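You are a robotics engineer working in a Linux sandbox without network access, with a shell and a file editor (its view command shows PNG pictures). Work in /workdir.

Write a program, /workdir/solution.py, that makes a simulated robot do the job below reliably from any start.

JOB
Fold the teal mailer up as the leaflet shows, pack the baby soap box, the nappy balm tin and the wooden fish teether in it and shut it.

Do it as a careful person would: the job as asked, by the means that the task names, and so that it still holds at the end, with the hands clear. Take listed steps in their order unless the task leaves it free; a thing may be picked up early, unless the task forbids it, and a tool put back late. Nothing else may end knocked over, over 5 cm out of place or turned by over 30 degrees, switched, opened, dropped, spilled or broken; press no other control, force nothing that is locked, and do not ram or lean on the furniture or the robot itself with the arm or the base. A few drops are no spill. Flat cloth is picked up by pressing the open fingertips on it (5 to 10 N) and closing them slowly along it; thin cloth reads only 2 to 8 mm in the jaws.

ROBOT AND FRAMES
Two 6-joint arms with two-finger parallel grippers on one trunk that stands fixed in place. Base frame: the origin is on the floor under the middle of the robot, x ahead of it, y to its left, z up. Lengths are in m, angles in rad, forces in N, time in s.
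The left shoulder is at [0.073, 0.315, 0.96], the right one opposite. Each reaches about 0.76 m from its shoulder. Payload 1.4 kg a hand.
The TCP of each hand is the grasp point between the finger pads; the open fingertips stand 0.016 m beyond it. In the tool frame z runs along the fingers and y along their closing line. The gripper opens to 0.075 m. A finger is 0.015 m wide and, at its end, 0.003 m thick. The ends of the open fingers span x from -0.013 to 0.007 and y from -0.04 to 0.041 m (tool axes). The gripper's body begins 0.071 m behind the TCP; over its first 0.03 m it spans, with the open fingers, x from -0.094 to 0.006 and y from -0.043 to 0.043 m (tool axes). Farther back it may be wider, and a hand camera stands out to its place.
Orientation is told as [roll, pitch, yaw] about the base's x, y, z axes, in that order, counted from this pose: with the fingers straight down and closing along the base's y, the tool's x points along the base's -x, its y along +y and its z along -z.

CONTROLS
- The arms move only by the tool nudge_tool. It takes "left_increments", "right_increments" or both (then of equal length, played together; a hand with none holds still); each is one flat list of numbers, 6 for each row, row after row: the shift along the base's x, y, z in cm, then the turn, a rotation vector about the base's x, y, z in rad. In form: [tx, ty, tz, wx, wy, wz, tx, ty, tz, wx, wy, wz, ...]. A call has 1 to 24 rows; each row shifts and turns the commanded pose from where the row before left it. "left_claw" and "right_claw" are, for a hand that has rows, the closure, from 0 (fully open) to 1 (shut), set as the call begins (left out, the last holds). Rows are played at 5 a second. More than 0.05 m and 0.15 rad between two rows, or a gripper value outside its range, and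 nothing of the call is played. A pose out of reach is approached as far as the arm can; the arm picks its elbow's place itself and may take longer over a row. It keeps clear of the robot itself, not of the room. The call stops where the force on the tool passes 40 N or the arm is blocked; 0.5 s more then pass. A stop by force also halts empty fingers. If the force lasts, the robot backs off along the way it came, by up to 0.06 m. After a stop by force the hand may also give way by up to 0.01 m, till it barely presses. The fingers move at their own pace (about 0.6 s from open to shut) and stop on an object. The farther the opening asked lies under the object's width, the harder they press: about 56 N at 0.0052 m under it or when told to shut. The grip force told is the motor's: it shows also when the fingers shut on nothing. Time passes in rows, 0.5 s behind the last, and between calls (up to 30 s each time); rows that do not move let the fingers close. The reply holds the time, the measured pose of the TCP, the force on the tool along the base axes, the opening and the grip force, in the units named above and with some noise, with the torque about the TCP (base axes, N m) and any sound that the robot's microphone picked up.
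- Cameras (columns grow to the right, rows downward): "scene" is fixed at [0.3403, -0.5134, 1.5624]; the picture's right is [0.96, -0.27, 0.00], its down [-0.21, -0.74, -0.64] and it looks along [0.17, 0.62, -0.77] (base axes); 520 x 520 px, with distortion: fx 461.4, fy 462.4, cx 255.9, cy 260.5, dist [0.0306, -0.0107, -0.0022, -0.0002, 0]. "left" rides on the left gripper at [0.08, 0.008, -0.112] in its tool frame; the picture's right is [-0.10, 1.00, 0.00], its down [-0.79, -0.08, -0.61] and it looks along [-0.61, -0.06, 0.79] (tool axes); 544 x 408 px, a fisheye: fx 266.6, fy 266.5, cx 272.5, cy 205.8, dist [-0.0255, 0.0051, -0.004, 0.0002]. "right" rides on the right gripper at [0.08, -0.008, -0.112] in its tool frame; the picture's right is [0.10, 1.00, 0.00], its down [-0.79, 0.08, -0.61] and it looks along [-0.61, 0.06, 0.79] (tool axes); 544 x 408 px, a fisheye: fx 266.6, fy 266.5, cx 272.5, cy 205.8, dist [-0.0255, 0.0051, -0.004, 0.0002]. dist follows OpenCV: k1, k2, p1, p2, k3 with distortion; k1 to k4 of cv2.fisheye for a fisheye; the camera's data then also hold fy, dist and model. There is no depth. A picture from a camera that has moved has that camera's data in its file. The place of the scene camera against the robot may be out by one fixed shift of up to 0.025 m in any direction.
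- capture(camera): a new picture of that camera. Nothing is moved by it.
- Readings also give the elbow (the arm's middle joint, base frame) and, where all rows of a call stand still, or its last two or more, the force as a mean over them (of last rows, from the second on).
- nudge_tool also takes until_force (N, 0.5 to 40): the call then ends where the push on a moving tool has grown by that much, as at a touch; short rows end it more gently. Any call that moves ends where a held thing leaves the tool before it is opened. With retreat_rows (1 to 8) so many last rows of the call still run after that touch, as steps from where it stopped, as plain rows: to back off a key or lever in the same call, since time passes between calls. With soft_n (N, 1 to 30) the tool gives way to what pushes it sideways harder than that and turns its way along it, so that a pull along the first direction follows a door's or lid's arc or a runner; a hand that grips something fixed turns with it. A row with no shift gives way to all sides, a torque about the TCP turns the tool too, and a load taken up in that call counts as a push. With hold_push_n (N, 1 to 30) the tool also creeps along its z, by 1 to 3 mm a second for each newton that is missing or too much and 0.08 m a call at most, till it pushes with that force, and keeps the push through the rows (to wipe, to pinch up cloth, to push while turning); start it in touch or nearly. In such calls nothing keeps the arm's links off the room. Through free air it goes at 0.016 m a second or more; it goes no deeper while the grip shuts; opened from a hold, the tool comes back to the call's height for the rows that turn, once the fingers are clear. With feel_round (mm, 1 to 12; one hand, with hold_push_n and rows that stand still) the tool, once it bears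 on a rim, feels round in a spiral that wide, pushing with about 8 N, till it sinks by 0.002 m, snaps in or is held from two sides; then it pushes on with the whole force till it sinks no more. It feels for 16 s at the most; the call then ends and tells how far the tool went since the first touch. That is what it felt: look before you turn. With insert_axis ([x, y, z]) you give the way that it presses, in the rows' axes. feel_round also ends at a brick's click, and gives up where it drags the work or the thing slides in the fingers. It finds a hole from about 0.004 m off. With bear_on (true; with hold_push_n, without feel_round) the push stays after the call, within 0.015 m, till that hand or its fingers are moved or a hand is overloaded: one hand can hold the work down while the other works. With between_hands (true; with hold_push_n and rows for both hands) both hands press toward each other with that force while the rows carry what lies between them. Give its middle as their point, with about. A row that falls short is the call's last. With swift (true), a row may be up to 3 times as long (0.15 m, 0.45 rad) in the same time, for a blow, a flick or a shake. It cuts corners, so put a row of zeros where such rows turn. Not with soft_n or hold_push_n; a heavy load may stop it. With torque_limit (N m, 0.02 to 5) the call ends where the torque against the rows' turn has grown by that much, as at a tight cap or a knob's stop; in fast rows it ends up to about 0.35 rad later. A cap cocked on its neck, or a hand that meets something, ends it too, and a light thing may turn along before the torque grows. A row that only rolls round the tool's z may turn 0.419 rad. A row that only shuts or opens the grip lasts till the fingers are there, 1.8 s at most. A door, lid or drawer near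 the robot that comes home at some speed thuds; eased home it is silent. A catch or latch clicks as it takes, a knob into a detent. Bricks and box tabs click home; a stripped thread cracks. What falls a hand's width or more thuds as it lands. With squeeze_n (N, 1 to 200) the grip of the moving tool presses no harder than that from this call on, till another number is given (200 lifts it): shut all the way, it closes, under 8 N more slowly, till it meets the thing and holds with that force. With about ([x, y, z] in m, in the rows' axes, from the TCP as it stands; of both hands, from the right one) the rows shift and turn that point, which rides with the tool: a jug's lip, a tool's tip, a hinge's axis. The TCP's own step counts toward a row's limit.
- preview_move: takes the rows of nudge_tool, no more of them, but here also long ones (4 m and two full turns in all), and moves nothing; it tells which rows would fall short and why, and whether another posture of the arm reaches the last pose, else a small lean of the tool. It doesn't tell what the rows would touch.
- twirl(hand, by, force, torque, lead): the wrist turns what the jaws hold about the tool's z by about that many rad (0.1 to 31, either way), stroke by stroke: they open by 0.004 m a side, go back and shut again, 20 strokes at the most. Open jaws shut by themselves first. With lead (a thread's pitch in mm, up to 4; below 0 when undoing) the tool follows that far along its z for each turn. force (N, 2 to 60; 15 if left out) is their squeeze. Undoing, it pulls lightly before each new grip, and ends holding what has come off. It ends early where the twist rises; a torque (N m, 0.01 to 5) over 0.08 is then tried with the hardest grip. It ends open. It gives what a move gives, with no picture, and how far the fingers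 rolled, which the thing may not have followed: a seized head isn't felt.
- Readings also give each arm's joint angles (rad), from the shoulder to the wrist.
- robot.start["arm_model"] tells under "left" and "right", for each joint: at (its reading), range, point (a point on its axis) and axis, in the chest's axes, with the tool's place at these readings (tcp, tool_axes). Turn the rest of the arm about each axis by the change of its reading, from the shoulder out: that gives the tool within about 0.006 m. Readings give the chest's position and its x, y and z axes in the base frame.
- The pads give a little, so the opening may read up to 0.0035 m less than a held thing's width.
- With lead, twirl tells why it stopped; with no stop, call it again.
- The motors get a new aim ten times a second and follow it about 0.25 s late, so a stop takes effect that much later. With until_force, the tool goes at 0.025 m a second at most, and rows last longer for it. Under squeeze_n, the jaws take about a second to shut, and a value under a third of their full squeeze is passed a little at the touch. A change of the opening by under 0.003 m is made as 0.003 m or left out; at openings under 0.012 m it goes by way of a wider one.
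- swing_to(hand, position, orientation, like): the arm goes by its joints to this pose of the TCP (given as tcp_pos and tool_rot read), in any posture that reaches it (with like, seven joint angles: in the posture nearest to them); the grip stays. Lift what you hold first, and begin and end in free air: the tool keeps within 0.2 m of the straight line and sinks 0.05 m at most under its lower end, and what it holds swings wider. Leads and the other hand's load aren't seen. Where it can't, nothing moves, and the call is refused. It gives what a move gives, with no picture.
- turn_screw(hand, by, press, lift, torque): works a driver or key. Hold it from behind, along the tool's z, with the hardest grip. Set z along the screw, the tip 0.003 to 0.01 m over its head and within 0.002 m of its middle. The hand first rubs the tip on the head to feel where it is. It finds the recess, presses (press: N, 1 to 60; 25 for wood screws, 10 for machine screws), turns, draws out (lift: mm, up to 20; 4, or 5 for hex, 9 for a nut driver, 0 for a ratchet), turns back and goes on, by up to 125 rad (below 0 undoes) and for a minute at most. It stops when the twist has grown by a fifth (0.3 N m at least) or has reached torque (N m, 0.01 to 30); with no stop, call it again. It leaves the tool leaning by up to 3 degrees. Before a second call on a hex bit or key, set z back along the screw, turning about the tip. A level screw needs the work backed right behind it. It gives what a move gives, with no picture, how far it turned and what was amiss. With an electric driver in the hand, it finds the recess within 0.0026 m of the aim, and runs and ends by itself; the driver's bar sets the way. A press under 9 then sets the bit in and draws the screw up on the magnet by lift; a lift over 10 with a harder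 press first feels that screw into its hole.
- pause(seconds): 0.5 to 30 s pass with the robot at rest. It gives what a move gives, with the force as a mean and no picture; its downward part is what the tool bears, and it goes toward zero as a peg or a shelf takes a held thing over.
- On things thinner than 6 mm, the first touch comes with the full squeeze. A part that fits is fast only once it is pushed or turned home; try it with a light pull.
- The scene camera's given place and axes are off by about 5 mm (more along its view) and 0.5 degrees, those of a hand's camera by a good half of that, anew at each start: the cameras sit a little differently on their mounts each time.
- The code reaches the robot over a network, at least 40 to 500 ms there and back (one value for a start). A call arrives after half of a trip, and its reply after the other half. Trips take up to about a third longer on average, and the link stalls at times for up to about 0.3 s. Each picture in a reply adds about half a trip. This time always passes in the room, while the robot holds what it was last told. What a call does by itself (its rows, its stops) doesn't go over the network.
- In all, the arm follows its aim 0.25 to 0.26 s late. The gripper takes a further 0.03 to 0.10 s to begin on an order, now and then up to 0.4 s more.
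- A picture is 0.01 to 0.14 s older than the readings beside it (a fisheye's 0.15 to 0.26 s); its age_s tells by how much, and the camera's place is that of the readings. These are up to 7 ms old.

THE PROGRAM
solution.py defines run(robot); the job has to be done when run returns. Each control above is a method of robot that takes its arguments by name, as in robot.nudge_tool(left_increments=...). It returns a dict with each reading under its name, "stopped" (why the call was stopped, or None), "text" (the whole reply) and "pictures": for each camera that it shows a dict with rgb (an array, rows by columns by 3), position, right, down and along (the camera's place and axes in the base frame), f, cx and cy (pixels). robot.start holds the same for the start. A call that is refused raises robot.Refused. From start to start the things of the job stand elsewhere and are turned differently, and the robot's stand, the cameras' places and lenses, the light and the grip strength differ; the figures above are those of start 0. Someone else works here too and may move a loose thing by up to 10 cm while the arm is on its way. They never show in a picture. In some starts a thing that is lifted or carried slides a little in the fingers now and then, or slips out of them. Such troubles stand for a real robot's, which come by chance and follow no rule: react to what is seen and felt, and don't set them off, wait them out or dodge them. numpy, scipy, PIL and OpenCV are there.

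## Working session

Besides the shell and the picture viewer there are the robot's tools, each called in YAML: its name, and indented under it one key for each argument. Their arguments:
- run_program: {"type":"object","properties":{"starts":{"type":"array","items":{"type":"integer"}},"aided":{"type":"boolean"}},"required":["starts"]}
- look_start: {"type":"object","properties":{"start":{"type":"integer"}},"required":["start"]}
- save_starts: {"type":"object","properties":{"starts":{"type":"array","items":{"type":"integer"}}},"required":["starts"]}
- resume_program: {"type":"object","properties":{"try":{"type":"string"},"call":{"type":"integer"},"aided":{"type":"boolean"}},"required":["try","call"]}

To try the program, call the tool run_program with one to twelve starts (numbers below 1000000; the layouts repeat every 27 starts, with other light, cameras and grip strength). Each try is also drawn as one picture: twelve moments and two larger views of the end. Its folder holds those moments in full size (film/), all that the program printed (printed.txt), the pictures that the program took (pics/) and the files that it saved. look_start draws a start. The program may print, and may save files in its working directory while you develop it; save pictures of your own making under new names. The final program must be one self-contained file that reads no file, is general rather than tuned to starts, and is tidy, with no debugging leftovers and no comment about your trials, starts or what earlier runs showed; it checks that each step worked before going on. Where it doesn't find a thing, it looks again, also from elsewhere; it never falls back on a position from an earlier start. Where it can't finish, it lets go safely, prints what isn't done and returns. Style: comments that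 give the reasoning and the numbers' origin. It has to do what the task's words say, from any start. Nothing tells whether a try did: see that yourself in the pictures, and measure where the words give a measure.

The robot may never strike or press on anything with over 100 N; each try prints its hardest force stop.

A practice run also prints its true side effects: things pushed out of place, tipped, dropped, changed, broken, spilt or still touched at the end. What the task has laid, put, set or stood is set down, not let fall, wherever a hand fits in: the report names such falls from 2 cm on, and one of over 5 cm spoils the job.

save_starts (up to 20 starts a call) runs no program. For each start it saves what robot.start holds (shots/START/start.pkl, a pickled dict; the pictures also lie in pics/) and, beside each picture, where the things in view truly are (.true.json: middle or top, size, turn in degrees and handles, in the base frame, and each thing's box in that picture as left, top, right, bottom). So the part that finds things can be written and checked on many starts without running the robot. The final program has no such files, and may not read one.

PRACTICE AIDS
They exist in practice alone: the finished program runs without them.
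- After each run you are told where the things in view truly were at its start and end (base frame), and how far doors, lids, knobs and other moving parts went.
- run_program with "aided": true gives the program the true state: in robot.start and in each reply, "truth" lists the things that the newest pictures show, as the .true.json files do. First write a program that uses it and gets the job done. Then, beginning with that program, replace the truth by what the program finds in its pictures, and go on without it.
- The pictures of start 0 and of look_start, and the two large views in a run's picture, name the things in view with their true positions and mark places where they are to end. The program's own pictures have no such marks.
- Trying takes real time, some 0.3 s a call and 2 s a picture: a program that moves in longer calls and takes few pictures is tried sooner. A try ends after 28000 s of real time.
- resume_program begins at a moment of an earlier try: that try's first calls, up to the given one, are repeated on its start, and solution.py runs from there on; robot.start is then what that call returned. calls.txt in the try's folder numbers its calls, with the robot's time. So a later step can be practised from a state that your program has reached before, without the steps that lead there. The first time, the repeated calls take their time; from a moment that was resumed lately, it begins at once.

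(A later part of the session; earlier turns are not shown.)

```bash
cd /workdir; ls; cat tools/mo.py; cat tools/steps.py; cat solution.py
```

```text
pics
runs
shots
solution.py
start0
tools
v
"""motion layer, second version: poses in the box frame in mm, z = 0 on the table"""
from dev import *
HZ=1.4
def Rx(a): return rod((1,0,0),np.radians(a))
def Ry(a): return rod((0,1,0),np.radians(a))
def Rz(a): return rod((0,0,1),np.radians(a))
def att(cam,back=0,side=0): return Rz(cam)@Rx(-side)@Ry(back)@np.diag([1.,-1,-1])
def at(tip,R,off=0):
    """frame at the finger tip; off: shift of that tip from the hand's middle along tool y"""
    return T(R,np.array(tip,float)-R[:,1]*off)
MIR=np.diag([-1.,1,1,1]); FLY=np.diag([1.,-1,1,1])
def mirror(M): return MIR@M@FLY
def panel(n,ang):
    F=frames({k:np.radians(v) for k,v in ang.items()})[n]; return T(F[:3,:3],F[:3,3]*1000+[0,0,HZ])
TIPT=np.array([.002,0,.0165])
KP=np.array([300,400,350,16,15,11.]); FLEX=np.array([.001,.0011,.0011,.005,.005,.005])
class Hand:
    def __init__(s,job,name,st):
        s.job=job; s.name=name; s.arm=Arm(st,name); s.cal=calib9()[name]; s.bias=np.zeros(3); s.op=1000*job.r[name+'_opening']; s.reset()
    def reset(s):
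        s.cmd=pose_of(s.job.r,s.name); s.q=q_of(s.job.r,s.name); s.goal=s.now(); s.f=np.zeros(3)
    def now(s):
        a=s.arm; M=pose_of(s.job.r,s.name); q,_=a.ik(M,q_of(s.job.r,s.name)); A,pts,axs,_=a.fk(q,True); F=s.job.Mb[:3,:3]@s.force()
        load=np.cross(axs,app(A,TIPT)-pts)@F*np.clip(np.linalg.norm(F)/3-1,0,1)
        W=inv(s.job.Mb)@a.fk(q+dq_of(a,s.cal,q)+FLEX*load)
        return T(W[:3,:3],1000*app(W,TIPT))
    def tip(s): return s.now()[:3,3]
    def force(s): return s.job.Mb[:3,:3].T@np.array(s.job.r.get(s.name+'_mean force',s.job.r[s.name+'_wrist_force']))
    def command(s,M,f):
        a=s.arm; W=s.job.Mb@T(M[:3,:3],M[:3,3]/1000); t=W[:3,3].copy(); W[:3,3]-=W[:3,:3]@TIPT
        qt,e=a.ik(W,s.q)
        if e>1e-3: print('  unreachable',s.name,np.round(M[:3,3]),np.round(qt,2),round(e,3))
        s.q=q=qt
        for _ in range(2): q=qt-dq_of(a,s.cal,q)
        A,pts,axs,_=a.fk(q,True); C=a.fk(q+np.cross(axs,t-pts)@(s.job.Mb[:3,:3]@f)*(1/KP+FLEX)); C[:3,3]-=s.bias
        return C
    def rows(s,keys,step):
        out=[]
        for k in keys:
            M,f=k if isinstance(k,tuple) else (k,(0,0,0)); f=np.array(f,float); A=s.goal
            n=int(max(1,np.ceil(np.linalg.norm(M[:3,3]-A[:3,3])/step),np.ceil(np.linalg.norm(lg(M[:3,:3]@A[:3,:3].T))/min(.12,step*.012)),np.ceil(np.linalg.norm(f-s.f)/5)))
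            out+=[s.command(interp(A,M,(i+1)/n),s.f+(f-s.f)*(i+1)/n) for i in range(n)]; s.goal=M; s.f=f
        return out
    def move(s,*keys,step=10,op=None,**kw): return s.job.play({s:s.rows(keys,step)},{s:op},**kw)
    def travel(s,*keys,op=None):
        s.move(*keys,step=35,op=op); e=pose_of(s.job.r,s.name)[:3,3]-s.cmd[:3,3]; s.bias+=.3*(e-s.bias)
    def swing(s,M):
        C=s.command(M,np.zeros(3)); C[:3,3]+=s.bias; s.bias*=0
        s.job.call('swing_to',hand=s.name,position=[float(x) for x in C[:3,3]],orientation=[float(x) for x in to_rpy(C[:3,:3])]); s.cmd=C; s.goal=M; s.f=np.zeros(3); s.job.keep()
        print('  swing',np.round(1000*(pose_of(s.job.r,s.name)-C)[:3,3],1))
    def grip(s,op,**kw): return s.job.play({s:[s.cmd]},{s:op},**kw)
    def touch(s,M,n,deep=9):
        """down on to M in small steps, then press with n; returns the contact as measured"""
        s.move(shift(M,0,0,5),step=10); f0=min(2,s.force()[2])
        for d in np.arange(2,-deep,-2.5):
            s.move(shift(M,0,0,d))
            if s.force()[2]-f0>4.5: break
        P=T(M[:3,:3],s.tip()); s.goal=P; s.f=-s.force(); s.move((P,(0,0,-n)))
        print('  touch',np.round(P[:3,3],1),np.round(s.tip(),1),np.round(s.force())); return P
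    def back(s,d,step=12,op=None):
        M=s.goal; s.move(T(M[:3,:3],M[:3,3]-M[:3,2]*d),step=step,op=op)
def shift(M,*d): return T(M[:3,:3],M[:3,3]+d)
class Job:
    def __init__(s,robot,start=9):
        st=pickle.load(open('/workdir/shots/%d/start.pkl'%start,'rb')); s.robot=robot; s.r=robot.start; s.log=[]; s.trace=[]; s.ang={k:0. for k in HINGES}; s.n=0
        s.Mb=None; s.truth(s.r); s.Mb=T(rz(-np.pi/2),(.38,0,.74)) if s.Mb is None else s.Mb; s.L=Hand(s,'left',st); s.R=Hand(s,'right',st)
        if s.r['time_s']>0:
            me=np.r_[s.r['time_s']/2000,s.r['left_tcp_pos'],s.r['right_tcp_pos']]
            d,f=min((np.linalg.norm(np.array([float(x) for x in f[:-4].split('_')])/[2000,1,1,1,1,1,1]-me),f) for f in os.listdir('/workdir/v/states')); print('state',f,round(d,4),s.r['time_s'])
            if d<.003:
                s.Mb,ang,hs=pickle.load(open('/workdir/v/states/'+f,'rb')); s.ang={**ang,**s.seen}; s.Mnow=getattr(s,'Mnow',s.Mb)
                for h,d in zip((s.L,s.R),hs): h.__dict__.update(d)
            else: print('NO STATE')
    def key(s): return '/workdir/v/states/%.1f_%s.pkl'%(s.r['time_s'],'_'.join('%.4f'%x for x in list(s.r['left_tcp_pos'])+list(s.r['right_tcp_pos'])))
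    def keep(s): pickle.dump((s.Mb,s.ang,[{k:getattr(h,k) for k in('cmd','q','goal','f','bias','op')} for h in(s.L,s.R)]),open(s.key(),'wb'))
    def truth(s,r):
        Mb,ang=true_state(r.get('truth')); s.ang.update(ang); s.seen=ang
        if Mb is not None:
            Mb[2,3]=.74; s.Mnow=Mb
            if s.Mb is None: s.Mb=Mb
    def sync(s):
        D=inv(s.Mnow)@s.Mb; D[:3,3]*=1000; s.Mb=s.Mnow
        for h in (s.L,s.R): h.goal=D@h.goal
    def call(s,f,**a):
        s.r=getattr(s.robot,f)(**a); s.n+=1; s.truth(s.r)
        extra=[l for l in s.r['text'].split('\n') if not l.startswith(('time_s','left_','right_','chest','left joints','right joints','stops so far'))]
        if extra: print('  !',extra)
        return extra
    def play(s,paths,ops={},**kw):
        n=max(len(p) for p in paths.values()); inc={}
        for h,p in paths.items():
            rows=[]
            for B in p:
                A=h.cmd; d=np.r_[100*(B[:3,3]-A[:3,3]),lg(B[:3,:3]@A[:3,:3].T)]; h.cmd=B
                m=int(max(1,np.ceil(np.linalg.norm(d[:3])/4.8),np.ceil(np.linalg.norm(d[3:])/.145))); rows+=[d/m]*m
            inc[h]=rows
        n=max(len(r) for r in inc.values())
        for k in range(0,n,24):
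            a={}
            for h,rows in inc.items():
                a[h.name+'_increments']=[float(x) for r in (rows+[np.zeros(6)]*n)[k:min(n,k+24)] for x in r]
                if ops.get(h) is not None: a[h.name+'_claw']=1-ops[h]/75; h.op=ops[h]
            extra=s.call('nudge_tool',**a,**kw)
            if s.r['stopped'] or any('short' in l for l in extra):
                for h in paths: h.reset()
                raise Abort()
        s.keep(); s.trace+=[(h.name,h.cmd,h.f.copy(),{k:v for k,v in s.r.items() if k.startswith(h.name)}) for h in paths]
    def true_tip(s,h):
        s.call('pause',seconds=.5); s.snap(h.name); p=s.log[-1]['pic']; x=h.cal; M=pose_of(s.r,h.name); X=inv(M)@cam_pose(p)@T(rv(x[3:6]),x[:3])
        N=h.now(); W=s.Mb@T(N[:3,:3],N[:3,3]/1000-N[:3,:3]@TIPT); Mb=shift(s.Mnow,0,0,.0014)
        C,r,ok,H,m,P=fit_cam(with_pose(p,W@X),Mb,(14,10,6,4,3,2)); return np.round(1000*app(inv(s.Mb)@C@inv(X),TIPT),1),int(ok.sum())
    def snap(s,c,tag=''):
        r=s.robot.capture(camera=c); s.n+=1; s.truth(r)
        s.log.append(dict(tag=tag,cam=c,pic=r['pictures'][c],r={k:v for k,v in s.r.items() if k not in('pictures','text')},truth=r.get('truth'),ang=dict(s.ang),Mb=s.Mnow))
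    def say(s,tag,h=None,keys=''):
        d=inv(s.Mb)@s.Mnow
        print('#%d'%s.n,tag,*([np.round(h.tip()).astype(int),'F',np.round(h.force()).astype(int)] if h else []),' '.join('%s=%s'%(k,round(s.seen[k]) if k in s.seen else '?') for k in keys.split()),'box',np.round(1000*d[:2,3]).astype(int),round(np.degrees(np.arctan2(d[1,0],d[0,0]))))
def guarded(f):
    def run(robot):
        j=Job(robot)
        try: f(j,j.L,j.R)
        except Abort:
            import traceback; print('ABORT at',[(os.path.basename(x.filename),x.lineno) for x in traceback.extract_tb(sys.exc_info()[2]) if 'solution' in x.filename or 'steps' in x.filename])
            for c in ('scene','left','right'): j.snap(c,'abort')
        print('calls',j.n,{k:round(v) for k,v in j.ang.items() if abs(v)>1})
        pickle.dump(j.log,open('log.pkl','wb')); pickle.dump(j.trace,open('trace.pkl','wb'))
    return run
from mo import *
def park(h):
    M=at((230,-60,170),att(-70,15,10)); h.travel(M if h.name=='right' else mirror(M))
def frame(u,v,az): return T(Rz(az),(u,v,0))
def scoop(j,h,F,length,rise,R,n=10,keys=''):
    """F: frame on the hinge, x towards the free edge, z up; the edge is rubbed upward"""
    def P(a,r,z=0): a=np.radians(a); return T(F[:3,:3]@R,app(F,[r*np.cos(a),0,r*np.sin(a)+z]))
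    def f(a,n): a=np.radians(a); return F[:3,:3]@[-n*np.cos(a),0,-n*np.sin(a)]
    h.travel(P(0,length+9,40),op=0); z=h.touch(P(0,length+9),3)[2,3]
    h.move((P(0,length-2,z),f(0,3)+[0,0,-3]),step=3); j.say('edge',h); r=(inv(F)@h.now())[0,3]
    h.goal=P(0,r,z); h.move((P(0,r,z),f(0,n)+[0,0,-2])); j.say('loaded',h)
    h.move(*[(P(a,r,z),f(a,n)) for a in np.linspace(0,rise,6)[1:]],step=3); j.say('lifted',h,keys)
    h.move(P(rise,r+10,z),step=6); h.move(P(rise,r+14,z+20))
def polar(F,a,r,R,y=0): a=np.radians(a); return T(F[:3,:3]@R,app(F,[r*np.cos(a),y,r*np.sin(a)]))
import sys; sys.path.insert(0,'/workdir/tools')
from steps import *
@guarded
def run(j,L,R):
    w=j.ang['wR']
    def G(B,lid,w,back,d=22): return panel('wR',dict(B=B,lid=lid,wR=w))@at((92.3+d+12,168,0),att(-90,back,90))@T(p=(0,0,12))
    R.move(G(0,0,w,17)); R.grip(0,squeeze_n=12); j.say('pinch',R,'wR'); print(j.r['right_opening'],j.r['right_finger_force']); j.snap('right','forked')
    for k in ((15,0,42,17),(30,0,36,12),(50,0,32,-3),(70,0,28,-20),(90,0,25,-30)):
        R.move(G(*k),step=8); j.say('up%d'%k[0],R,'B lid wR')
    j.snap('right','up'); j.snap('scene','up'); R.grip(0,squeeze_n=200); print(j.r['right_opening'],j.r['right_finger_force'])
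    for k in ((110,-15,10,-30),(135,-40,0,-30),(150,-55,-5,-30),(160,-65,-10,-30)):
        R.move(G(*k),step=6); j.snap('scene','over'); j.say('over%d'%k[0],R,'B lid wR')
    j.snap('right','over'); j.snap('left','over')
    R.move(G(135,-50,-5,-30),G(110,-38,0,-30),step=8); R.grip(30); j.say('open',R,'B lid wR'); R.move(G(100,-35,0,-20,75)); j.snap('scene','end'); j.snap('right','end'); j.say('end',R,'B lid wR wL tuck'); R.grip(0)
```

```bash
cd /workdir; cat tools/base.py tools/box.py tools/geo.py tools/dev.py tools/cam.py tools/mont.py
```

```text
import numpy as np, cv2, time, pickle, json, sys, os
from scipy.spatial.transform import Rotation as Rot
np.set_printoptions(suppress=True,precision=4,linewidth=200)
DOWN=np.diag([-1.,1.,-1.])
def rv(v): return Rot.from_rotvec(np.asarray(v,float)).as_matrix()
def lg(R): return Rot.from_matrix(R).as_rotvec()
def rpy(a): return Rot.from_euler('xyz',a).as_matrix()@DOWN
def to_rpy(R): return Rot.from_matrix(R@DOWN.T).as_euler('xyz')
def rz(a): return rv([0,0,a])
def T(R=np.eye(3),p=(0,0,0)):
    M=np.eye(4); M[:3,:3]=R; M[:3,3]=p; return M
def inv(M): return T(M[:3,:3].T,-M[:3,:3].T@M[:3,3])
def app(M,P): return np.asarray(P,float)@M[:3,:3].T+M[:3,3]
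def unit(v): v=np.asarray(v,float); return v/np.linalg.norm(v)
def rod(a,t):
    x,y,z=a; c,s=np.cos(t),np.sin(t); k=1-c
    return np.array([[c+x*x*k,x*y*k-z*s,x*z*k+y*s],[y*x*k+z*s,c+y*y*k,y*z*k-x*s],[z*x*k-y*s,z*y*k+x*s,c+z*z*k]])
J=[0,1,3,4,5,6]
class Arm:
    def __init__(s,start,h):
        m=start['arm_model'][h]; s.h=h
        C=T(np.array(start['chest axes']).T,start['chest position'])
        s.at=np.array(m['at'])[J]; s.rng=np.array(m['range'])[J]
        s.pt=app(C,np.array(m['point'])[J]); s.ax=np.array(m['axis'])[J]@C[:3,:3].T
        s.ax/=np.linalg.norm(s.ax,axis=1,keepdims=True)
        R=Rot.from_matrix(np.array(m['tool_axes']).T).as_matrix()
        s.tool=C@T(R,m['tcp'])
    def fk(s,q,full=False):
        R=np.eye(3); p=np.zeros(3); pts=[];axs=[];fr=[]
        for i in range(6):
            pts.append(R@s.pt[i]+p); axs.append(R@s.ax[i])
            Q=rod(s.ax[i],q[i]-s.at[i]); p=p+R@(s.pt[i]-Q@s.pt[i]); R=R@Q; fr.append(T(R,p))
        M=fr[-1]@s.tool
        return (M,np.array(pts),np.array(axs),fr) if full else M
    def ik(s,M,q0,it=40,margin=0.0):
        q=np.array(q0,float)
        for _ in range(it):
            A,pts,axs,_f=s.fk(q,True)
            e=np.r_[M[:3,3]-A[:3,3],0.2*lg(M[:3,:3]@A[:3,:3].T)]
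            if np.abs(e).max()<1e-5: break
            Jm=np.c_[np.cross(axs,A[:3,3]-pts),0.2*axs].T
            d=np.linalg.solve(Jm.T@Jm+1e-5*np.eye(6),Jm.T@e)
            d*=min(1,0.4/np.abs(d).max())
            q=np.clip(q+d,s.rng[:,0]+margin,s.rng[:,1]-margin)
        return q,np.linalg.norm(e)
def pose_of(r,h): return T(rpy(r[h+'_tool_rot']),r[h+'_tcp_pos'])
def q_of(r,h): return np.array(r[h+'_joint angles'])[J]
def interp(A,B,t): return T(rv(t*lg(B[:3,:3]@A[:3,:3].T))@A[:3,:3],A[:3,3]+t*(B[:3,3]-A[:3,3]))
class Abort(Exception): pass
class Bot:
    strict=True
    def __init__(s,robot,start=None):
        s.robot=robot; s.r=robot.start; st=start or robot.start
        s.arm={h:Arm(st,h) for h in ('left','right')}
        s.cmd={h:pose_of(s.r,h) for h in s.arm}; s.log=[]
    def pose(s,h): return pose_of(s.r,h)
    def force(s,h): return np.array(s.r.get(h+'_mean force',s.r[h+'_wrist_force']))
    def play(s,paths,claw={},**kw):
        n=max(len(p) for p in paths.values())
        for k in range(0,n,24):
            a={}
            for h,p in paths.items():
                rows=[]
                for i in range(k,min(n,k+24)):
                    B=p[min(i,len(p)-1)]; A=s.cmd[h]
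                    rows+=list(100*(B[:3,3]-A[:3,3]))+list(lg(B[:3,:3]@A[:3,:3].T)); s.cmd[h]=B
                a[h+'_increments']=[float(x) for x in rows]
                if h in claw: a[h+'_claw']=claw[h]
            s.r=s.robot.nudge_tool(**a,**kw)
            extra=[l for l in s.r['text'].split('\n') if not l.startswith(('time_s','left_','right_','chest','left joints','right joints','stops so far'))]
            if extra: print('  !',extra)
            if s.r['stopped'] or any('short' in l for l in extra):
                for h in paths: s.cmd[h]=s.pose(h)
                if s.strict: raise Abort()
                return False
        return True
    def solve(s,h,M):
        a=s.arm[h]; best=None; d=M[:2,3]-a.pt[0][:2]; sg=np.sign(a.ax[0][2])
        for r in (0,1.3,-1.3):
            q,e=a.ik(M,[sg*np.arctan2(d[1],d[0]),.6,1.4,.6,1.57,r],margin=.03)
            if best is None or e<best[1]-1e-4: best=(q,e)
            if e<1e-4: break
        return best
    def fly(s,h,M,claw=None):
        a=s.arm[h]; q0,_=a.ik(s.cmd[h],q_of(s.r,h)); q1,e=s.solve(h,M)
        if e>1e-3: print('  unreachable',h,M[:3,3],q1,e); M=a.fk(q1)
        n=int(np.abs(q1-q0).max()/.2)+1
        W=[a.fk(q0+(q1-q0)*(i+1)/n) for i in range(n-1)]+[M]; z=min(s.cmd[h][2,3],M[2,3])
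        for w in W: w[2,3]=max(w[2,3],z)
        return s.go(h,W,claw=claw)
    def line(s,A,B,step=0.03,turn=0.12):
        n=int(max(1,np.ceil(np.linalg.norm(B[:3,3]-A[:3,3])/step),np.ceil(np.linalg.norm(lg(B[:3,:3]@A[:3,:3].T))/turn)))
        return [interp(A,B,(i+1)/n) for i in range(n)]
    def go(s,h,B,step=0.03,claw=None,**kw):
        Bs=B if isinstance(B,list) else [B]; p=[];A=s.cmd[h]
        for B in Bs: p+=s.line(A,B,step); A=B
        return s.play({h:p},{} if claw is None else {h:claw},**kw)
    def swing(s,h,B,**kw):
        s.r=s.robot.swing_to(hand=h,position=[float(x) for x in B[:3,3]],orientation=[float(x) for x in to_rpy(B[:3,:3])],**kw); s.cmd[h]=B
        if s.r['stopped']: print('STOP',s.r['stopped']); s.cmd[h]=s.pose(h)
    def snap(s,c,tag=''):
        r=s.robot.capture(camera=c); p=r['pictures'][c]
        s.log.append(dict(tag=tag,cam=c,pic=p,r={k:v for k,v in s.r.items() if k not in('pictures','text')},truth=r.get('truth'),cmd=dict(s.cmd)))
        return p
    def save(s): pickle.dump(s.log,open('log.pkl','wb'))
def tool(z,x):
    z=unit(z); x=np.asarray(x,float); x=unit(x-z*(x@z)); return np.c_[x,np.cross(z,x),z]
from base import *
from cam import *
TH=0.0028
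def _panels():
    P={}
    def add(n,parent,pivot,axis,pts,free):
        P[n]=dict(parent=parent,pivot=np.r_[np.array(pivot)/1000,0],axis=np.array(axis,float),pts=np.array(pts)/1000,free=free)
    def sym(r): return r+[(-u,v) for u,v in r[::-1]]
    add('base',None,(0,0),(1,0,0),sym([(103.3,-54),(103.3,54)]),[])
    add('F','base',(0,-54),(-1,0,0),[(11.5,-112.6),(99.8,-112.6),(99.8,-54),(-99.8,-54),(-99.8,-112.6),(-11.5,-112.6)],[0,4])
    add('B','base',(0,54),(1,0,0),sym([(99.8,54),(99.8,111.9)]),[])
    add('lid','B',(0,111.9),(1,0,0),sym([(92.3,111.9),(92.3,216.6)]),[])
    add('tuck','lid',(0,216.6),(1,0,0),sym([(88.5,216.6),(86.5,254),(82,264),(72,269.7)]),[0,1,2,3,4,5,6])
    for s,n in ((1,'R'),(-1,'L')):
        def side(name,parent,u,pts,free):
            add(name+n,parent,(s*u,0),(0,-s,0),[(s*a,b) for a,b in pts],free)
        ear=[(99.8,57),(146,57),(150.3,61),(150.3,94.3),(126.3,109.1),(99.8,110.6)]
        side('eF','F',99.8,[(a,-b) for a,b in ear],[0,2,3,4])
        side('eB','B',99.8,ear,[0,2,3,4])
        side('o','base',103.3,[(103.3,-56.1),(161.4,-56.1),(161.4,56.1),(103.3,56.1)],[0,2])
        side('t','o'+n,161.4,[(161.4,-52),(168.1,-52),(168.1,52),(161.4,52)],[])
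        side('i','t'+n,168.1,[(168.1,-52.1),(224.9,-49.1),(224.9,49.1),(168.1,52.1)],[0,1,2])
        side('w','lid',92.3,[(92.3,113.5),(100,115),(110,120),(122,131),(133,145.3),(141,159),(141,194),(92.3,210.2)],[1,2,3,4,5,6])
    return P
PAN=_panels(); HINGES=[n for n in PAN if n!='base']
def frames(ang):
    F={}
    for n,p in PAN.items():
        if p['parent'] is None: F[n]=np.eye(4); continue
        R=rod(p['axis'],ang.get(n,0.)); F[n]=F[p['parent']]@T(R,p['pivot']-R@p['pivot'])
    return F
def tealness(rgb):
    f=cv2.GaussianBlur(rgb.astype(np.float32),(0,0),0.7)
    return ((f[...,1]+f[...,2])/2-f[...,0])/(f.mean(-1)+12)
def cam_pose(p): return T(Rot.from_matrix(np.c_[p['right'],p['down'],p['along']]).as_matrix(),p['position'])
def with_pose(p,M):
    q=dict(p); q.update(position=M[:3,3],right=M[:3,0],down=M[:3,1],along=M[:3,2]); return q
def draw(p,Mbox,ang,im=None,s=2):
    im=cv2.resize(p['rgb'],None,fx=s,fy=s,interpolation=cv2.INTER_CUBIC) if im is None else im
    for n,F in frames(ang).items():
        q=PAN[n]['pts']; t=np.linspace(0,1,8)[:,None,None]
        e=(q*(1-t)+np.roll(q,-1,0)*t).transpose(1,0,2).reshape(-1,2)
        uv=project(p,app(Mbox@F,np.c_[e,np.zeros(len(e))]))
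        cv2.polylines(im,[np.int32(((uv+.5)*s-.5)*16)],True,(255,60,0),1,cv2.LINE_AA,4)
    return im
"""offline clearance model: hand + wrist against the mailer's panels, all in the box frame, mm"""
from dev import *
from scipy.optimize import minimize
ST=pickle.load(open('/workdir/shots/9/start.pkl','rb')); ARM={h:Arm(ST,h) for h in('left','right')}
def seg(a,b,st=5):
    a,b=np.array(a,float),np.array(b,float); n=max(1,int(np.linalg.norm(b-a)/st)); return [a+(b-a)*i/n for i in range(n+1)]
OUT=[(5,16.5),(-1,16.5),(-4,13.6),(-14,3),(-25,-9.5),(-42,-28),(-64,-40),(-82,-47),(-94,-53),(-94,-62),(5,-62),(5,16.5)]
def hand_pts(op,h):
    P=[];L=[]
    fl=[p for a,b in zip(OUT,OUT[1:]) for p in seg(a,b,4)]+[np.array([x,z]) for x in range(-80,5,10) for z in range(-55,10,10) if x>np.interp(z,[-53,-47,-40,-28,-9.5,3,13.6],[-94,-82,-64,-42,-25,-14,-4])]
    for s in(1,-1):
        for x,z in fl:
            for t in (0,2+.29*(16.5-z)): P.append((x,s*(op/2+t),z)); L.append('f%+d'%s)
    for x in np.linspace(-94,6,9):
        for y in np.linspace(-43,43,8):
            for z in np.linspace(-101,-62,4):
                if x in(-94,6) or abs(y)==43 or z in(-101,-62): P.append((x,y,z)); L.append('body')
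    for z in range(-110,-200,-15):
        for a in np.arange(0,6.28,.5): P.append((-44+31*np.cos(a),31*np.sin(a),z)); L.append('cyl')
    cy=8 if h=='left' else -8
    for d in np.ndindex(3,3,3): P.append(np.array([80,cy,-112])+15*(np.array(d)-1)); L.append('cam')
    for p in seg((-10,0,-125),(70,cy,-125),10): P.append(p); L.append('cam')
    return np.array(P,float),np.array(L)
_HP={}
def poly_d(P,q):
    a=q;b=np.roll(q,-1,0);e=b-a; d=P[:,None,:2]-a; t=np.clip((d*e).sum(-1)/(e*e).sum(-1),0,1)
    m=np.linalg.norm(d-t[...,None]*e,axis=-1).min(1); cr=e[:,0]*d[...,1]-e[:,1]*d[...,0]
    ins=(cr>=0).all(1)|(cr<=0).all(1)
    return np.hypot(np.where(ins,0,m),P[:,2])-1.4
def MB(x=.40,y=0,yaw=-90): return T(rz(np.radians(yaw)),[x,y,.7415])
def tool_pose(tip,R,op=0,fin=0):
    t=np.array([2,fin*(op/2+1),16.5]); return T(R,np.array(tip,float)-R@t)
def ik(h,M,Mb):
    W=Mb@T(M[:3,:3],M[:3,3]/1000); a=ARM[h]; d=W[:2,3]-a.pt[0][:2]; best=None
    for r in (0,1.3,-1.3):
        q,e=a.ik(W,[np.sign(a.ax[0][2])*np.arctan2(d[1],d[0]),.6,1.4,.6,1.57,r],it=25)
        if best is None or e<best[1]: best=(q,e)
        if e<1e-4: break
    q,e=best; mg=np.minimum(q-a.rng[:,0],a.rng[:,1]-q); return q,e,mg
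def cloud(h,M,op,Mb=None,q=None):
    if (op,h) not in _HP: _HP[op,h]=hand_pts(op,h)
    P,L=_HP[op,h]; P=app(M,P); r=np.zeros(len(P))
    if q is not None:
        pts=app(inv(Mb),ARM[h].fk(q,True)[1])*1000
        X=np.array(seg(pts[2],pts[3],20)+seg(pts[3],pts[4],15)+seg(pts[4],pts[5],15)); P=np.r_[P,X]; L=np.r_[L,['arm']*len(X)]; r=np.r_[r,np.full(len(X),36.)]
    return P,L,r
def clear(h,M,op,ang,Mb=None,q=None,show=15):
    P,L,r=cloud(h,M,op,Mb,q); F=frames({k:np.radians(v) for k,v in ang.items()}); out={}
    for n,f in F.items():
        if abs(f[2,3])<1e-6 and f[2,2]>.9999: continue
        g=f.copy(); g[:3,3]*=1000; d=poly_d(app(inv(g),P),PAN[n]['pts']*1000)-r; i=d.argmin()
        if d[i]<show: out[n]=(round(d[i]),L[i],round(np.linalg.norm(P[i]-app(M,[2,0,16.5]))))
    far=np.linalg.norm(P-app(M,[2,0,16.5]),axis=1)>op/2+25; z=P[:,2]-r; i=np.where(far,z,1e9).argmin()
    if z[i]<show: out['table']=(round(z[i]),L[i],0)
    return out
def check(tag,h,tip,o,ang={},op=0,fin=0,Mb=MB(),show=15):
    R=ori(*o) if len(o)==3 and np.ndim(o)==1 else o
    M=tool_pose(tip,R,op,fin); q,e,mg=ik(h,M,Mb); c=clear(h,M,op,ang,Mb,q,show)
    print('%-8s'%tag,h[0],np.round(tip).astype(int),o if np.ndim(o)==1 else '','UNREACH %.3f'%e if e>1e-3 else '','mg %.2f(j%d)'%(mg.min(),mg.argmin()),' '.join('%s:%d(%s%d)'%(k,*v) for k,v in c.items()))
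    return cloud(h,M,op,Mb,q)
def gap(a,b):
    from scipy.spatial.distance import cdist
    d=cdist(a[0],b[0])-a[2][:,None]-b[2]; i,j=np.unravel_index(d.argmin(),d.shape); return round(d[i,j]),a[1][i],b[1][j]
def on(n,u,v,ang,off=0):
    f=frames({k:np.radians(x) for k,x in ang.items()})[n]; return app(f,np.array([u,v,off])/1000)*1000
from mo import att,at,panel,mirror,shift,Rx,Ry,Rz
def chk(tag,h,M,ang={},op=0,Mb=MB(.41),show=15):
    M=T(M[:3,:3],M[:3,3]-M[:3,:3]@[2,0,16.5]-[0,0,1.4]); q,e,mg=ik(h,M,Mb); c=clear(h,M,op,ang,Mb,q,show)
    print('%-10s'%tag,h[0],np.round(app(M,[2,0,16.5])+[0,0,1.4]).astype(int),'UNREACH %.3f'%e if e>1e-3 else '',np.round(q,1),'mg %.2f'%mg.min(),' '.join('%s:%d(%s%d)'%(k,*v) for k,v in c.items()))
    return cloud(h,M,op,Mb,q)
from flat import *
from scipy.optimize import least_squares
def grav(arm,q):
    M,pts,axs,fr=arm.fk(q,True)
    com=[(1,(pts[1]+pts[2])/2,1.4),(2,(pts[2]+pts[3])/2,1.0),(3,pts[4],.45),(4,pts[5],.4),(5,app(M,[-.044,0,-.085]),.6)]
    return np.array([sum(axs[i]@np.cross(c-pts[i],[0,0,-9.8*m]) for k,c,m in com if k>=i) for i in range(6)])
def dq_of(arm,x,q): return x[6:12]+x[12:18]*grav(arm,q)+x[18:24]*(q-arm.at)
def calib9():
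    if os.path.exists('/workdir/v/cal9.pkl'): return pickle.load(open('/workdir/v/cal9.pkl','rb'))
    D=pickle.load(open('/workdir/v/c4.pkl','rb')); st=pickle.load(open('/workdir/shots/9/start.pkl','rb')); out={}
    for h,rows in D.items():
        arm=Arm(st,h)
        def res(x):
            o=[]
            for q,g,d,C,X,_,_n in rows:
                A=arm.fk(q+dq_of(arm,x,q))@X@T(rv(x[3:6]),x[:3])@inv(X); B=C@inv(X)
                o.append(np.r_[1000*(A-B)[:3,3],150*lg(A[:3,:3]@B[:3,:3].T)])
            return np.r_[np.ravel(o),x[:3]/.003,x[3:6]/.006,x[6:12]/.05,x[12:]/.02]
        out[h]=least_squares(res,np.zeros(24),loss='cauchy').x
    pickle.dump(out,open('/workdir/v/cal9.pkl','wb')); return out
SH={'front wall':'F','back wall':'B','lid':'lid','tuck flap':'tuck'}
for a,b in (('right','R'),('left','L')):
    for k,v in (('front ear','eF'),('back ear','eB'),('outer wall','o'),('wall top','t'),('inner wall','i'),('lid wing','w')): SH[a+' '+k]=v+b
def true_state(tr):
    ang={}; piv={}; Mb=None
    for t in tr or []:
        n=t['name'][12:]
        if t['name']=='teal mailer': Mb=T(rz(np.radians(t['yaw'])),t['centre']); tilt=t['tilt']
        if n in SH: ang[SH[n]]=t['now']; piv[SH[n]]=np.array(t['pivot'])
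    if Mb is not None and tilt<2:
        F=frames({k:np.radians(v) for k,v in ang.items()}); A=[[0,0,0]];B=[Mb[:3,3]]
        for k in ('F','B','oL','oR'):
            if k in piv: A.append(PAN[k]['pivot']); B.append(piv[k])
        if len(A)>3:
            A=np.array(A,float)[:,:2];B=np.array(B)[:,:2]; a=(A-A.mean(0))@[1,1j]; c=(B-B.mean(0))@[1,1j]
            R=rz(np.angle((c*a.conj()).sum())); Mb=T(R,np.r_[B.mean(0)-R[:2,:2]@A.mean(0),.7415])
    return Mb,ang
KP=np.array([200,160,170,17,16,9.])
TIP=np.array([0,0,.0165])
class Dev(Bot):
    def __init__(s,robot,start=9):
        st=pickle.load(open('/workdir/shots/%d/start.pkl'%start,'rb')); super().__init__(robot,st)
        s.cal=calib9(); s.ang={}; s.tp={'left':TIP,'right':TIP}; s.upd()
        if s.r['time_s']>0:
            pass
    def upd(s,r=None):
        Mb,ang=true_state((r or s.r).get('truth')); s.ang.update(ang); s.seen=ang
        if Mb is not None: s.Mnow=Mb
        if not hasattr(s,'Mb'): s.Mb=getattr(s,'Mnow',None)
    def sync(s): s.upd(); s.Mb=s.Mnow
    def true(s,h,M=None):
        a=s.arm[h]; M=s.pose(h) if M is None else M; q,_=a.ik(M,q_of(s.r,h)); return a.fk(q+dq_of(a,s.cal[h],q))
    def read(s,h,Mt):
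        a=s.arm[h]; qt,e=s.solve(h,Mt); q=qt
        for _ in range(3): q=qt-dq_of(a,s.cal[h],q)
        return a.fk(q)@inv(a.fk(qt))@Mt
    def P(s,h,p,R):
        R=s.Mb[:3,:3]@R; t=app(s.Mb,np.array(p[:3])/1000.); t[2]=.74+p[2]/1000
        M=s.read(h,T(R,t-R@s.tp[h]))
        if len(p)>3:
            a=s.arm[h]; q,_=s.solve(h,M); A,pts,axs,_=a.fk(q,True)
            M=a.fk(q+np.cross(axs,t-pts)@(s.Mb[:3,:3]@np.array(p[3:],float))/KP)@inv(A)@M
        return M
    def tip(s,h):
        t=app(s.true(h),s.tp[h]); p=app(inv(s.Mnow),t); p[2]=t[2]-.74; return np.round(p*1000,1)
    def to(s,h,ps,R,step=.01,claw=None,**kw):
        ps=ps if isinstance(ps,list) else [ps]
        r=s.go(h,[s.P(h,p,R) for p in ps],step=step,claw=claw,**kw); s.upd(); return r
    def hop(s,h,p,R,claw=None):
        r=s.fly(h,s.P(h,p,R),claw); s.upd(); return r
    def say(s,tag,h,keys):
        s.upd(); d=inv(s.Mb)@s.Mnow
        print(tag,s.tip(h),'F',np.round(s.Mb[:3,:3].T@s.force(h)).astype(int),' '.join('%s=%s'%(k,round(s.seen[k]) if k in s.seen else '?') for k in keys.split()),'box',np.round(1000*d[:2,3]).astype(int),round(np.degrees(np.arctan2(d[1,0],d[0,0]))))
    def snap(s,c,tag=''):
        p=super().snap(c,tag); s.r['truth']=s.log[-1]['truth']; s.upd(); return p
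def lean(az,tilt,xdir):
    """tool z leans by tilt (deg) towards the azimuth az (deg, box frame); xdir: azimuth of tool x"""
    a,t,x=np.radians([az,tilt,xdir]); return rv(np.array([np.sin(a),-np.cos(a),0])*t)@tool([0,0,-1],[np.cos(x),np.sin(x),0])
def _look(s,h,tag=''):
    """flat blank only: true tool pose from the hand's picture"""
    s.r.update(s.robot.pause(seconds=.5)); p=s.snap(h,tag); x=s.cal[h]; M=s.pose(h); X=inv(M)@cam_pose(p)@T(rv(x[3:6]),x[:3])
    C,r,ok,H,m,P=fit_cam(with_pose(p,s.true(h)@X),s.Mnow,(10,6,4,3,2)); Mt=C@inv(X)
    t=app(Mt,TIP); q=app(inv(s.Mnow),t); q[2]=t[2]-.74
    return np.round(q*1000,1)
Dev.look=_look
def _touch(s,h,p,R,deep=7):
    """down on to the table at p; returns the table's z in the model's terms"""
    s.to(h,[(p[0],p[1],8),(p[0],p[1],-4,0,0,-2)],R,step=.006); return s.tip(h)[2]
Dev.touch=_touch
def guarded(f):
    def run(robot):
        b=Dev(robot)
        try: f(b,robot)
        except Abort:
            import traceback; print('ABORT at line',[x.lineno for x in traceback.extract_tb(sys.exc_info()[2]) if 'solution' in x.filename])
            for c in ('scene','left','right'): b.snap(c,'abort')
        b.save()
        if hasattr(robot,'_n'): print('calls',robot._n)
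    return run
def _bear(s,h,n,rows=8):
    s.r=s.robot.nudge_tool(**{h+'_increments':[0.]*6*rows},hold_push_n=n,bear_on=True)
    print('bear',np.round(s.force(h)),s.tip(h),[l for l in s.r['text'].split('\n') if not l.startswith(('time_s','left_','right_','chest','left joints','right joints','stops so far'))])
    s.cmd[h]=s.pose(h)
Dev.bear=_bear
def _F(s,h): return s.Mb[:3,:3].T@s.force(h)
Dev.F=_F
def _press(s,h,p,R,n):
    s.to(h,[(p[0],p[1],12),(p[0],p[1],1,0,0,-n/2)],R,step=.006); f=n/2
    for _ in range(3):
        e=n-s.F(h)[2]
        if abs(e)<3: break
        f+=e*.8; s.to(h,(p[0],p[1],1,0,0,-f),R,step=.006)
    print('press',s.tip(h),np.round(s.F(h)))
Dev.press=_press
def _finger(s,h,R,op):
    s.tp[h]=TIP+np.array([-.001,-np.sign(R[2,1])*(op/2+1.5)/1000 if op else 0,0]); return 1-op/75
Dev.finger=_finger
def ori(az,tilt,xdir):
    """the hand's body lies towards azimuth az (deg, box frame) from the tip"""
    return lean(az+180,tilt,xdir)
import numpy as np, cv2
def project(p,P):
    P=np.asarray(P,float); d=P-np.asarray(p['position'])
    x=d@np.asarray(p['right']); y=d@np.asarray(p['down']); z=d@np.asarray(p['along'])
    k=p['dist']
    if p['model']=='fisheye':
        r=np.hypot(x,y); th=np.arctan2(r,z); t2=th*th
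        s=th*(1+t2*(k[0]+t2*(k[1]+t2*(k[2]+t2*k[3]))))/np.maximum(r,1e-9)
        u,v=x*s,y*s
    else:
        z=np.maximum(z,1e-3);a,b=x/z,y/z; r2=a*a+b*b; g=1+r2*(k[0]+r2*(k[1]+r2*k[4]))
        u=a*g+2*k[2]*a*b+k[3]*(r2+2*a*a); v=b*g+k[2]*(r2+2*b*b)+2*k[3]*a*b
    return np.stack([p['f']*u+p['cx'],p['fy']*v+p['cy']],-1)
def ray(p,uv):
    uv=np.asarray(uv,float).reshape(-1,1,2)
    K=np.array([[p['f'],0,p['cx']],[0,p['fy'],p['cy']],[0,0,1]])
    if p['model']=='fisheye': n=cv2.fisheye.undistortPoints(uv,K,np.asarray(p['dist'],float))
    else: n=cv2.undistortPoints(uv,K,np.asarray(p['dist'],float))
    n=n.reshape(-1,2)
    d=n[:,:1]*np.asarray(p['right'])+n[:,1:]*np.asarray(p['down'])+np.asarray(p['along'])
    return d/np.linalg.norm(d,axis=1,keepdims=True)
def onplane(p,uv,z):
    d=ray(p,uv); o=np.asarray(p['position']); return o+d*((z-o[2])/d[:,2:])
def ortho(p,o,u,v,w,h,res):
    a,b=np.meshgrid(np.arange(w)*res,np.arange(h)*res)
    P=np.asarray(o)+a[...,None]*np.asarray(u)+b[...,None]*np.asarray(v)
    m=project(p,P).astype(np.float32)
    return cv2.remap(np.ascontiguousarray(p['rgb']),m[...,0],m[...,1],cv2.INTER_CUBIC)
import sys,pickle,numpy as np,cv2
def mont(ims,out,cols=3,labels=None,scale=1.0):
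    h=max(i.shape[0] for i in ims); w=max(i.shape[1] for i in ims); rows=(len(ims)+cols-1)//cols
    W=np.zeros((rows*h,cols*w,3),np.uint8)
    for k,im in enumerate(ims):
        y,x=(k//cols)*h,(k%cols)*w; W[y:y+im.shape[0],x:x+im.shape[1]]=im
        if labels: cv2.putText(W,str(labels[k]),(x+4,y+16),0,0.55,(255,255,0),1,cv2.LINE_AA)
    if scale!=1: W=cv2.resize(W,None,fx=scale,fy=scale,interpolation=cv2.INTER_AREA if scale<1 else cv2.INTER_CUBIC)
    cv2.imwrite(out,W[...,::-1])
if __name__=='__main__':
    import glob
    d=glob.glob('/workdir/runs/%s*'%sys.argv[1])[0]
    L=pickle.load(open(d+'/log.pkl','rb'))
    idx=eval('list(range(len(L)))[%s]'%sys.argv[2]) if ':' in sys.argv[2] else eval('[%s]'%sys.argv[2])
    mont([L[i]['pic']['rgb'] for i in idx],'/workdir/v/a.png',int(sys.argv[3]) if len(sys.argv)>3 else 3,['%d %s'%(i,L[i]['tag']) for i in idx],float(sys.argv[4]) if len(sys.argv)>4 else 1)
```

```bash
cd /workdir; python tools/mont.py 034 0: 4 0.8; cat runs/034_start9/printed.txt | head -50; ls runs/034_start9 start0 start0/pics
```

```text
state 76.8_0.3336_0.0696_0.7599_0.5418_-0.1164_0.7828.pkl 0.0004 76.8
#2 pinch [108 173  19] F [ 0 -4  1] wR=48 box [-1  0] 0
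0.0028 8.8
#4 up15 [112 167  42] F [ 0  5 -4] B=9 lid=5 wR=44 box [0 0] 0
#5 up30 [115 152  63] F [-1  3 -4] B=18 lid=8 wR=39 box [ 0 -2] -1
#6 up50 [117 125  91] F [ 1  5 -3] B=36 lid=10 wR=36 box [ 0 -2] -1
#7 up70 [116  88 108] F [ 1  5 -2] B=59 lid=10 wR=32 box [-1  0] 0
#8 up90 [118  52 112] F [4 4 2] B=78 lid=? wR=29 box [-1  0] 0
0.0028 9.8
#13 over110 [121  39 110] F [ 4 -2  4] B=88 lid=? wR=15 box [-1  0] 1
#15 over135 [118  37 108] F [ 9  0 13] B=92 lid=? wR=6 box [-1  0] 1
#17 over150 [113  34 102] F [10  4 17] B=101 lid=? wR=2 box [-1  0] 1
  ! ['the left forearm leant on something, up to 4 N']
#19 over160 [109  29  95] F [ 9  4 17] B=108 lid=? wR=-3 box [-1  0] 0
  ! ['the left forearm leant on something, up to 5 N']
  ! ['stopped in row 1 (left hand): the force on the tool passed its limit at 40 N (the readings are from after the stop); the commanded pose is now the measured one']
ABORT at [('solution.py', 14)]
calls 26 {'F': 1, 'B': 63, 'wR': 17, 'eFL': 1}
runs/034_start9:
calls.txt
film
film.png
log.pkl
pics
printed.txt
solution.py
trace.pkl

start0:
pics

start0/pics:
000_left.json
000_left.png
000_right.json
000_right.png
000_scene.json
000_scene.png
```

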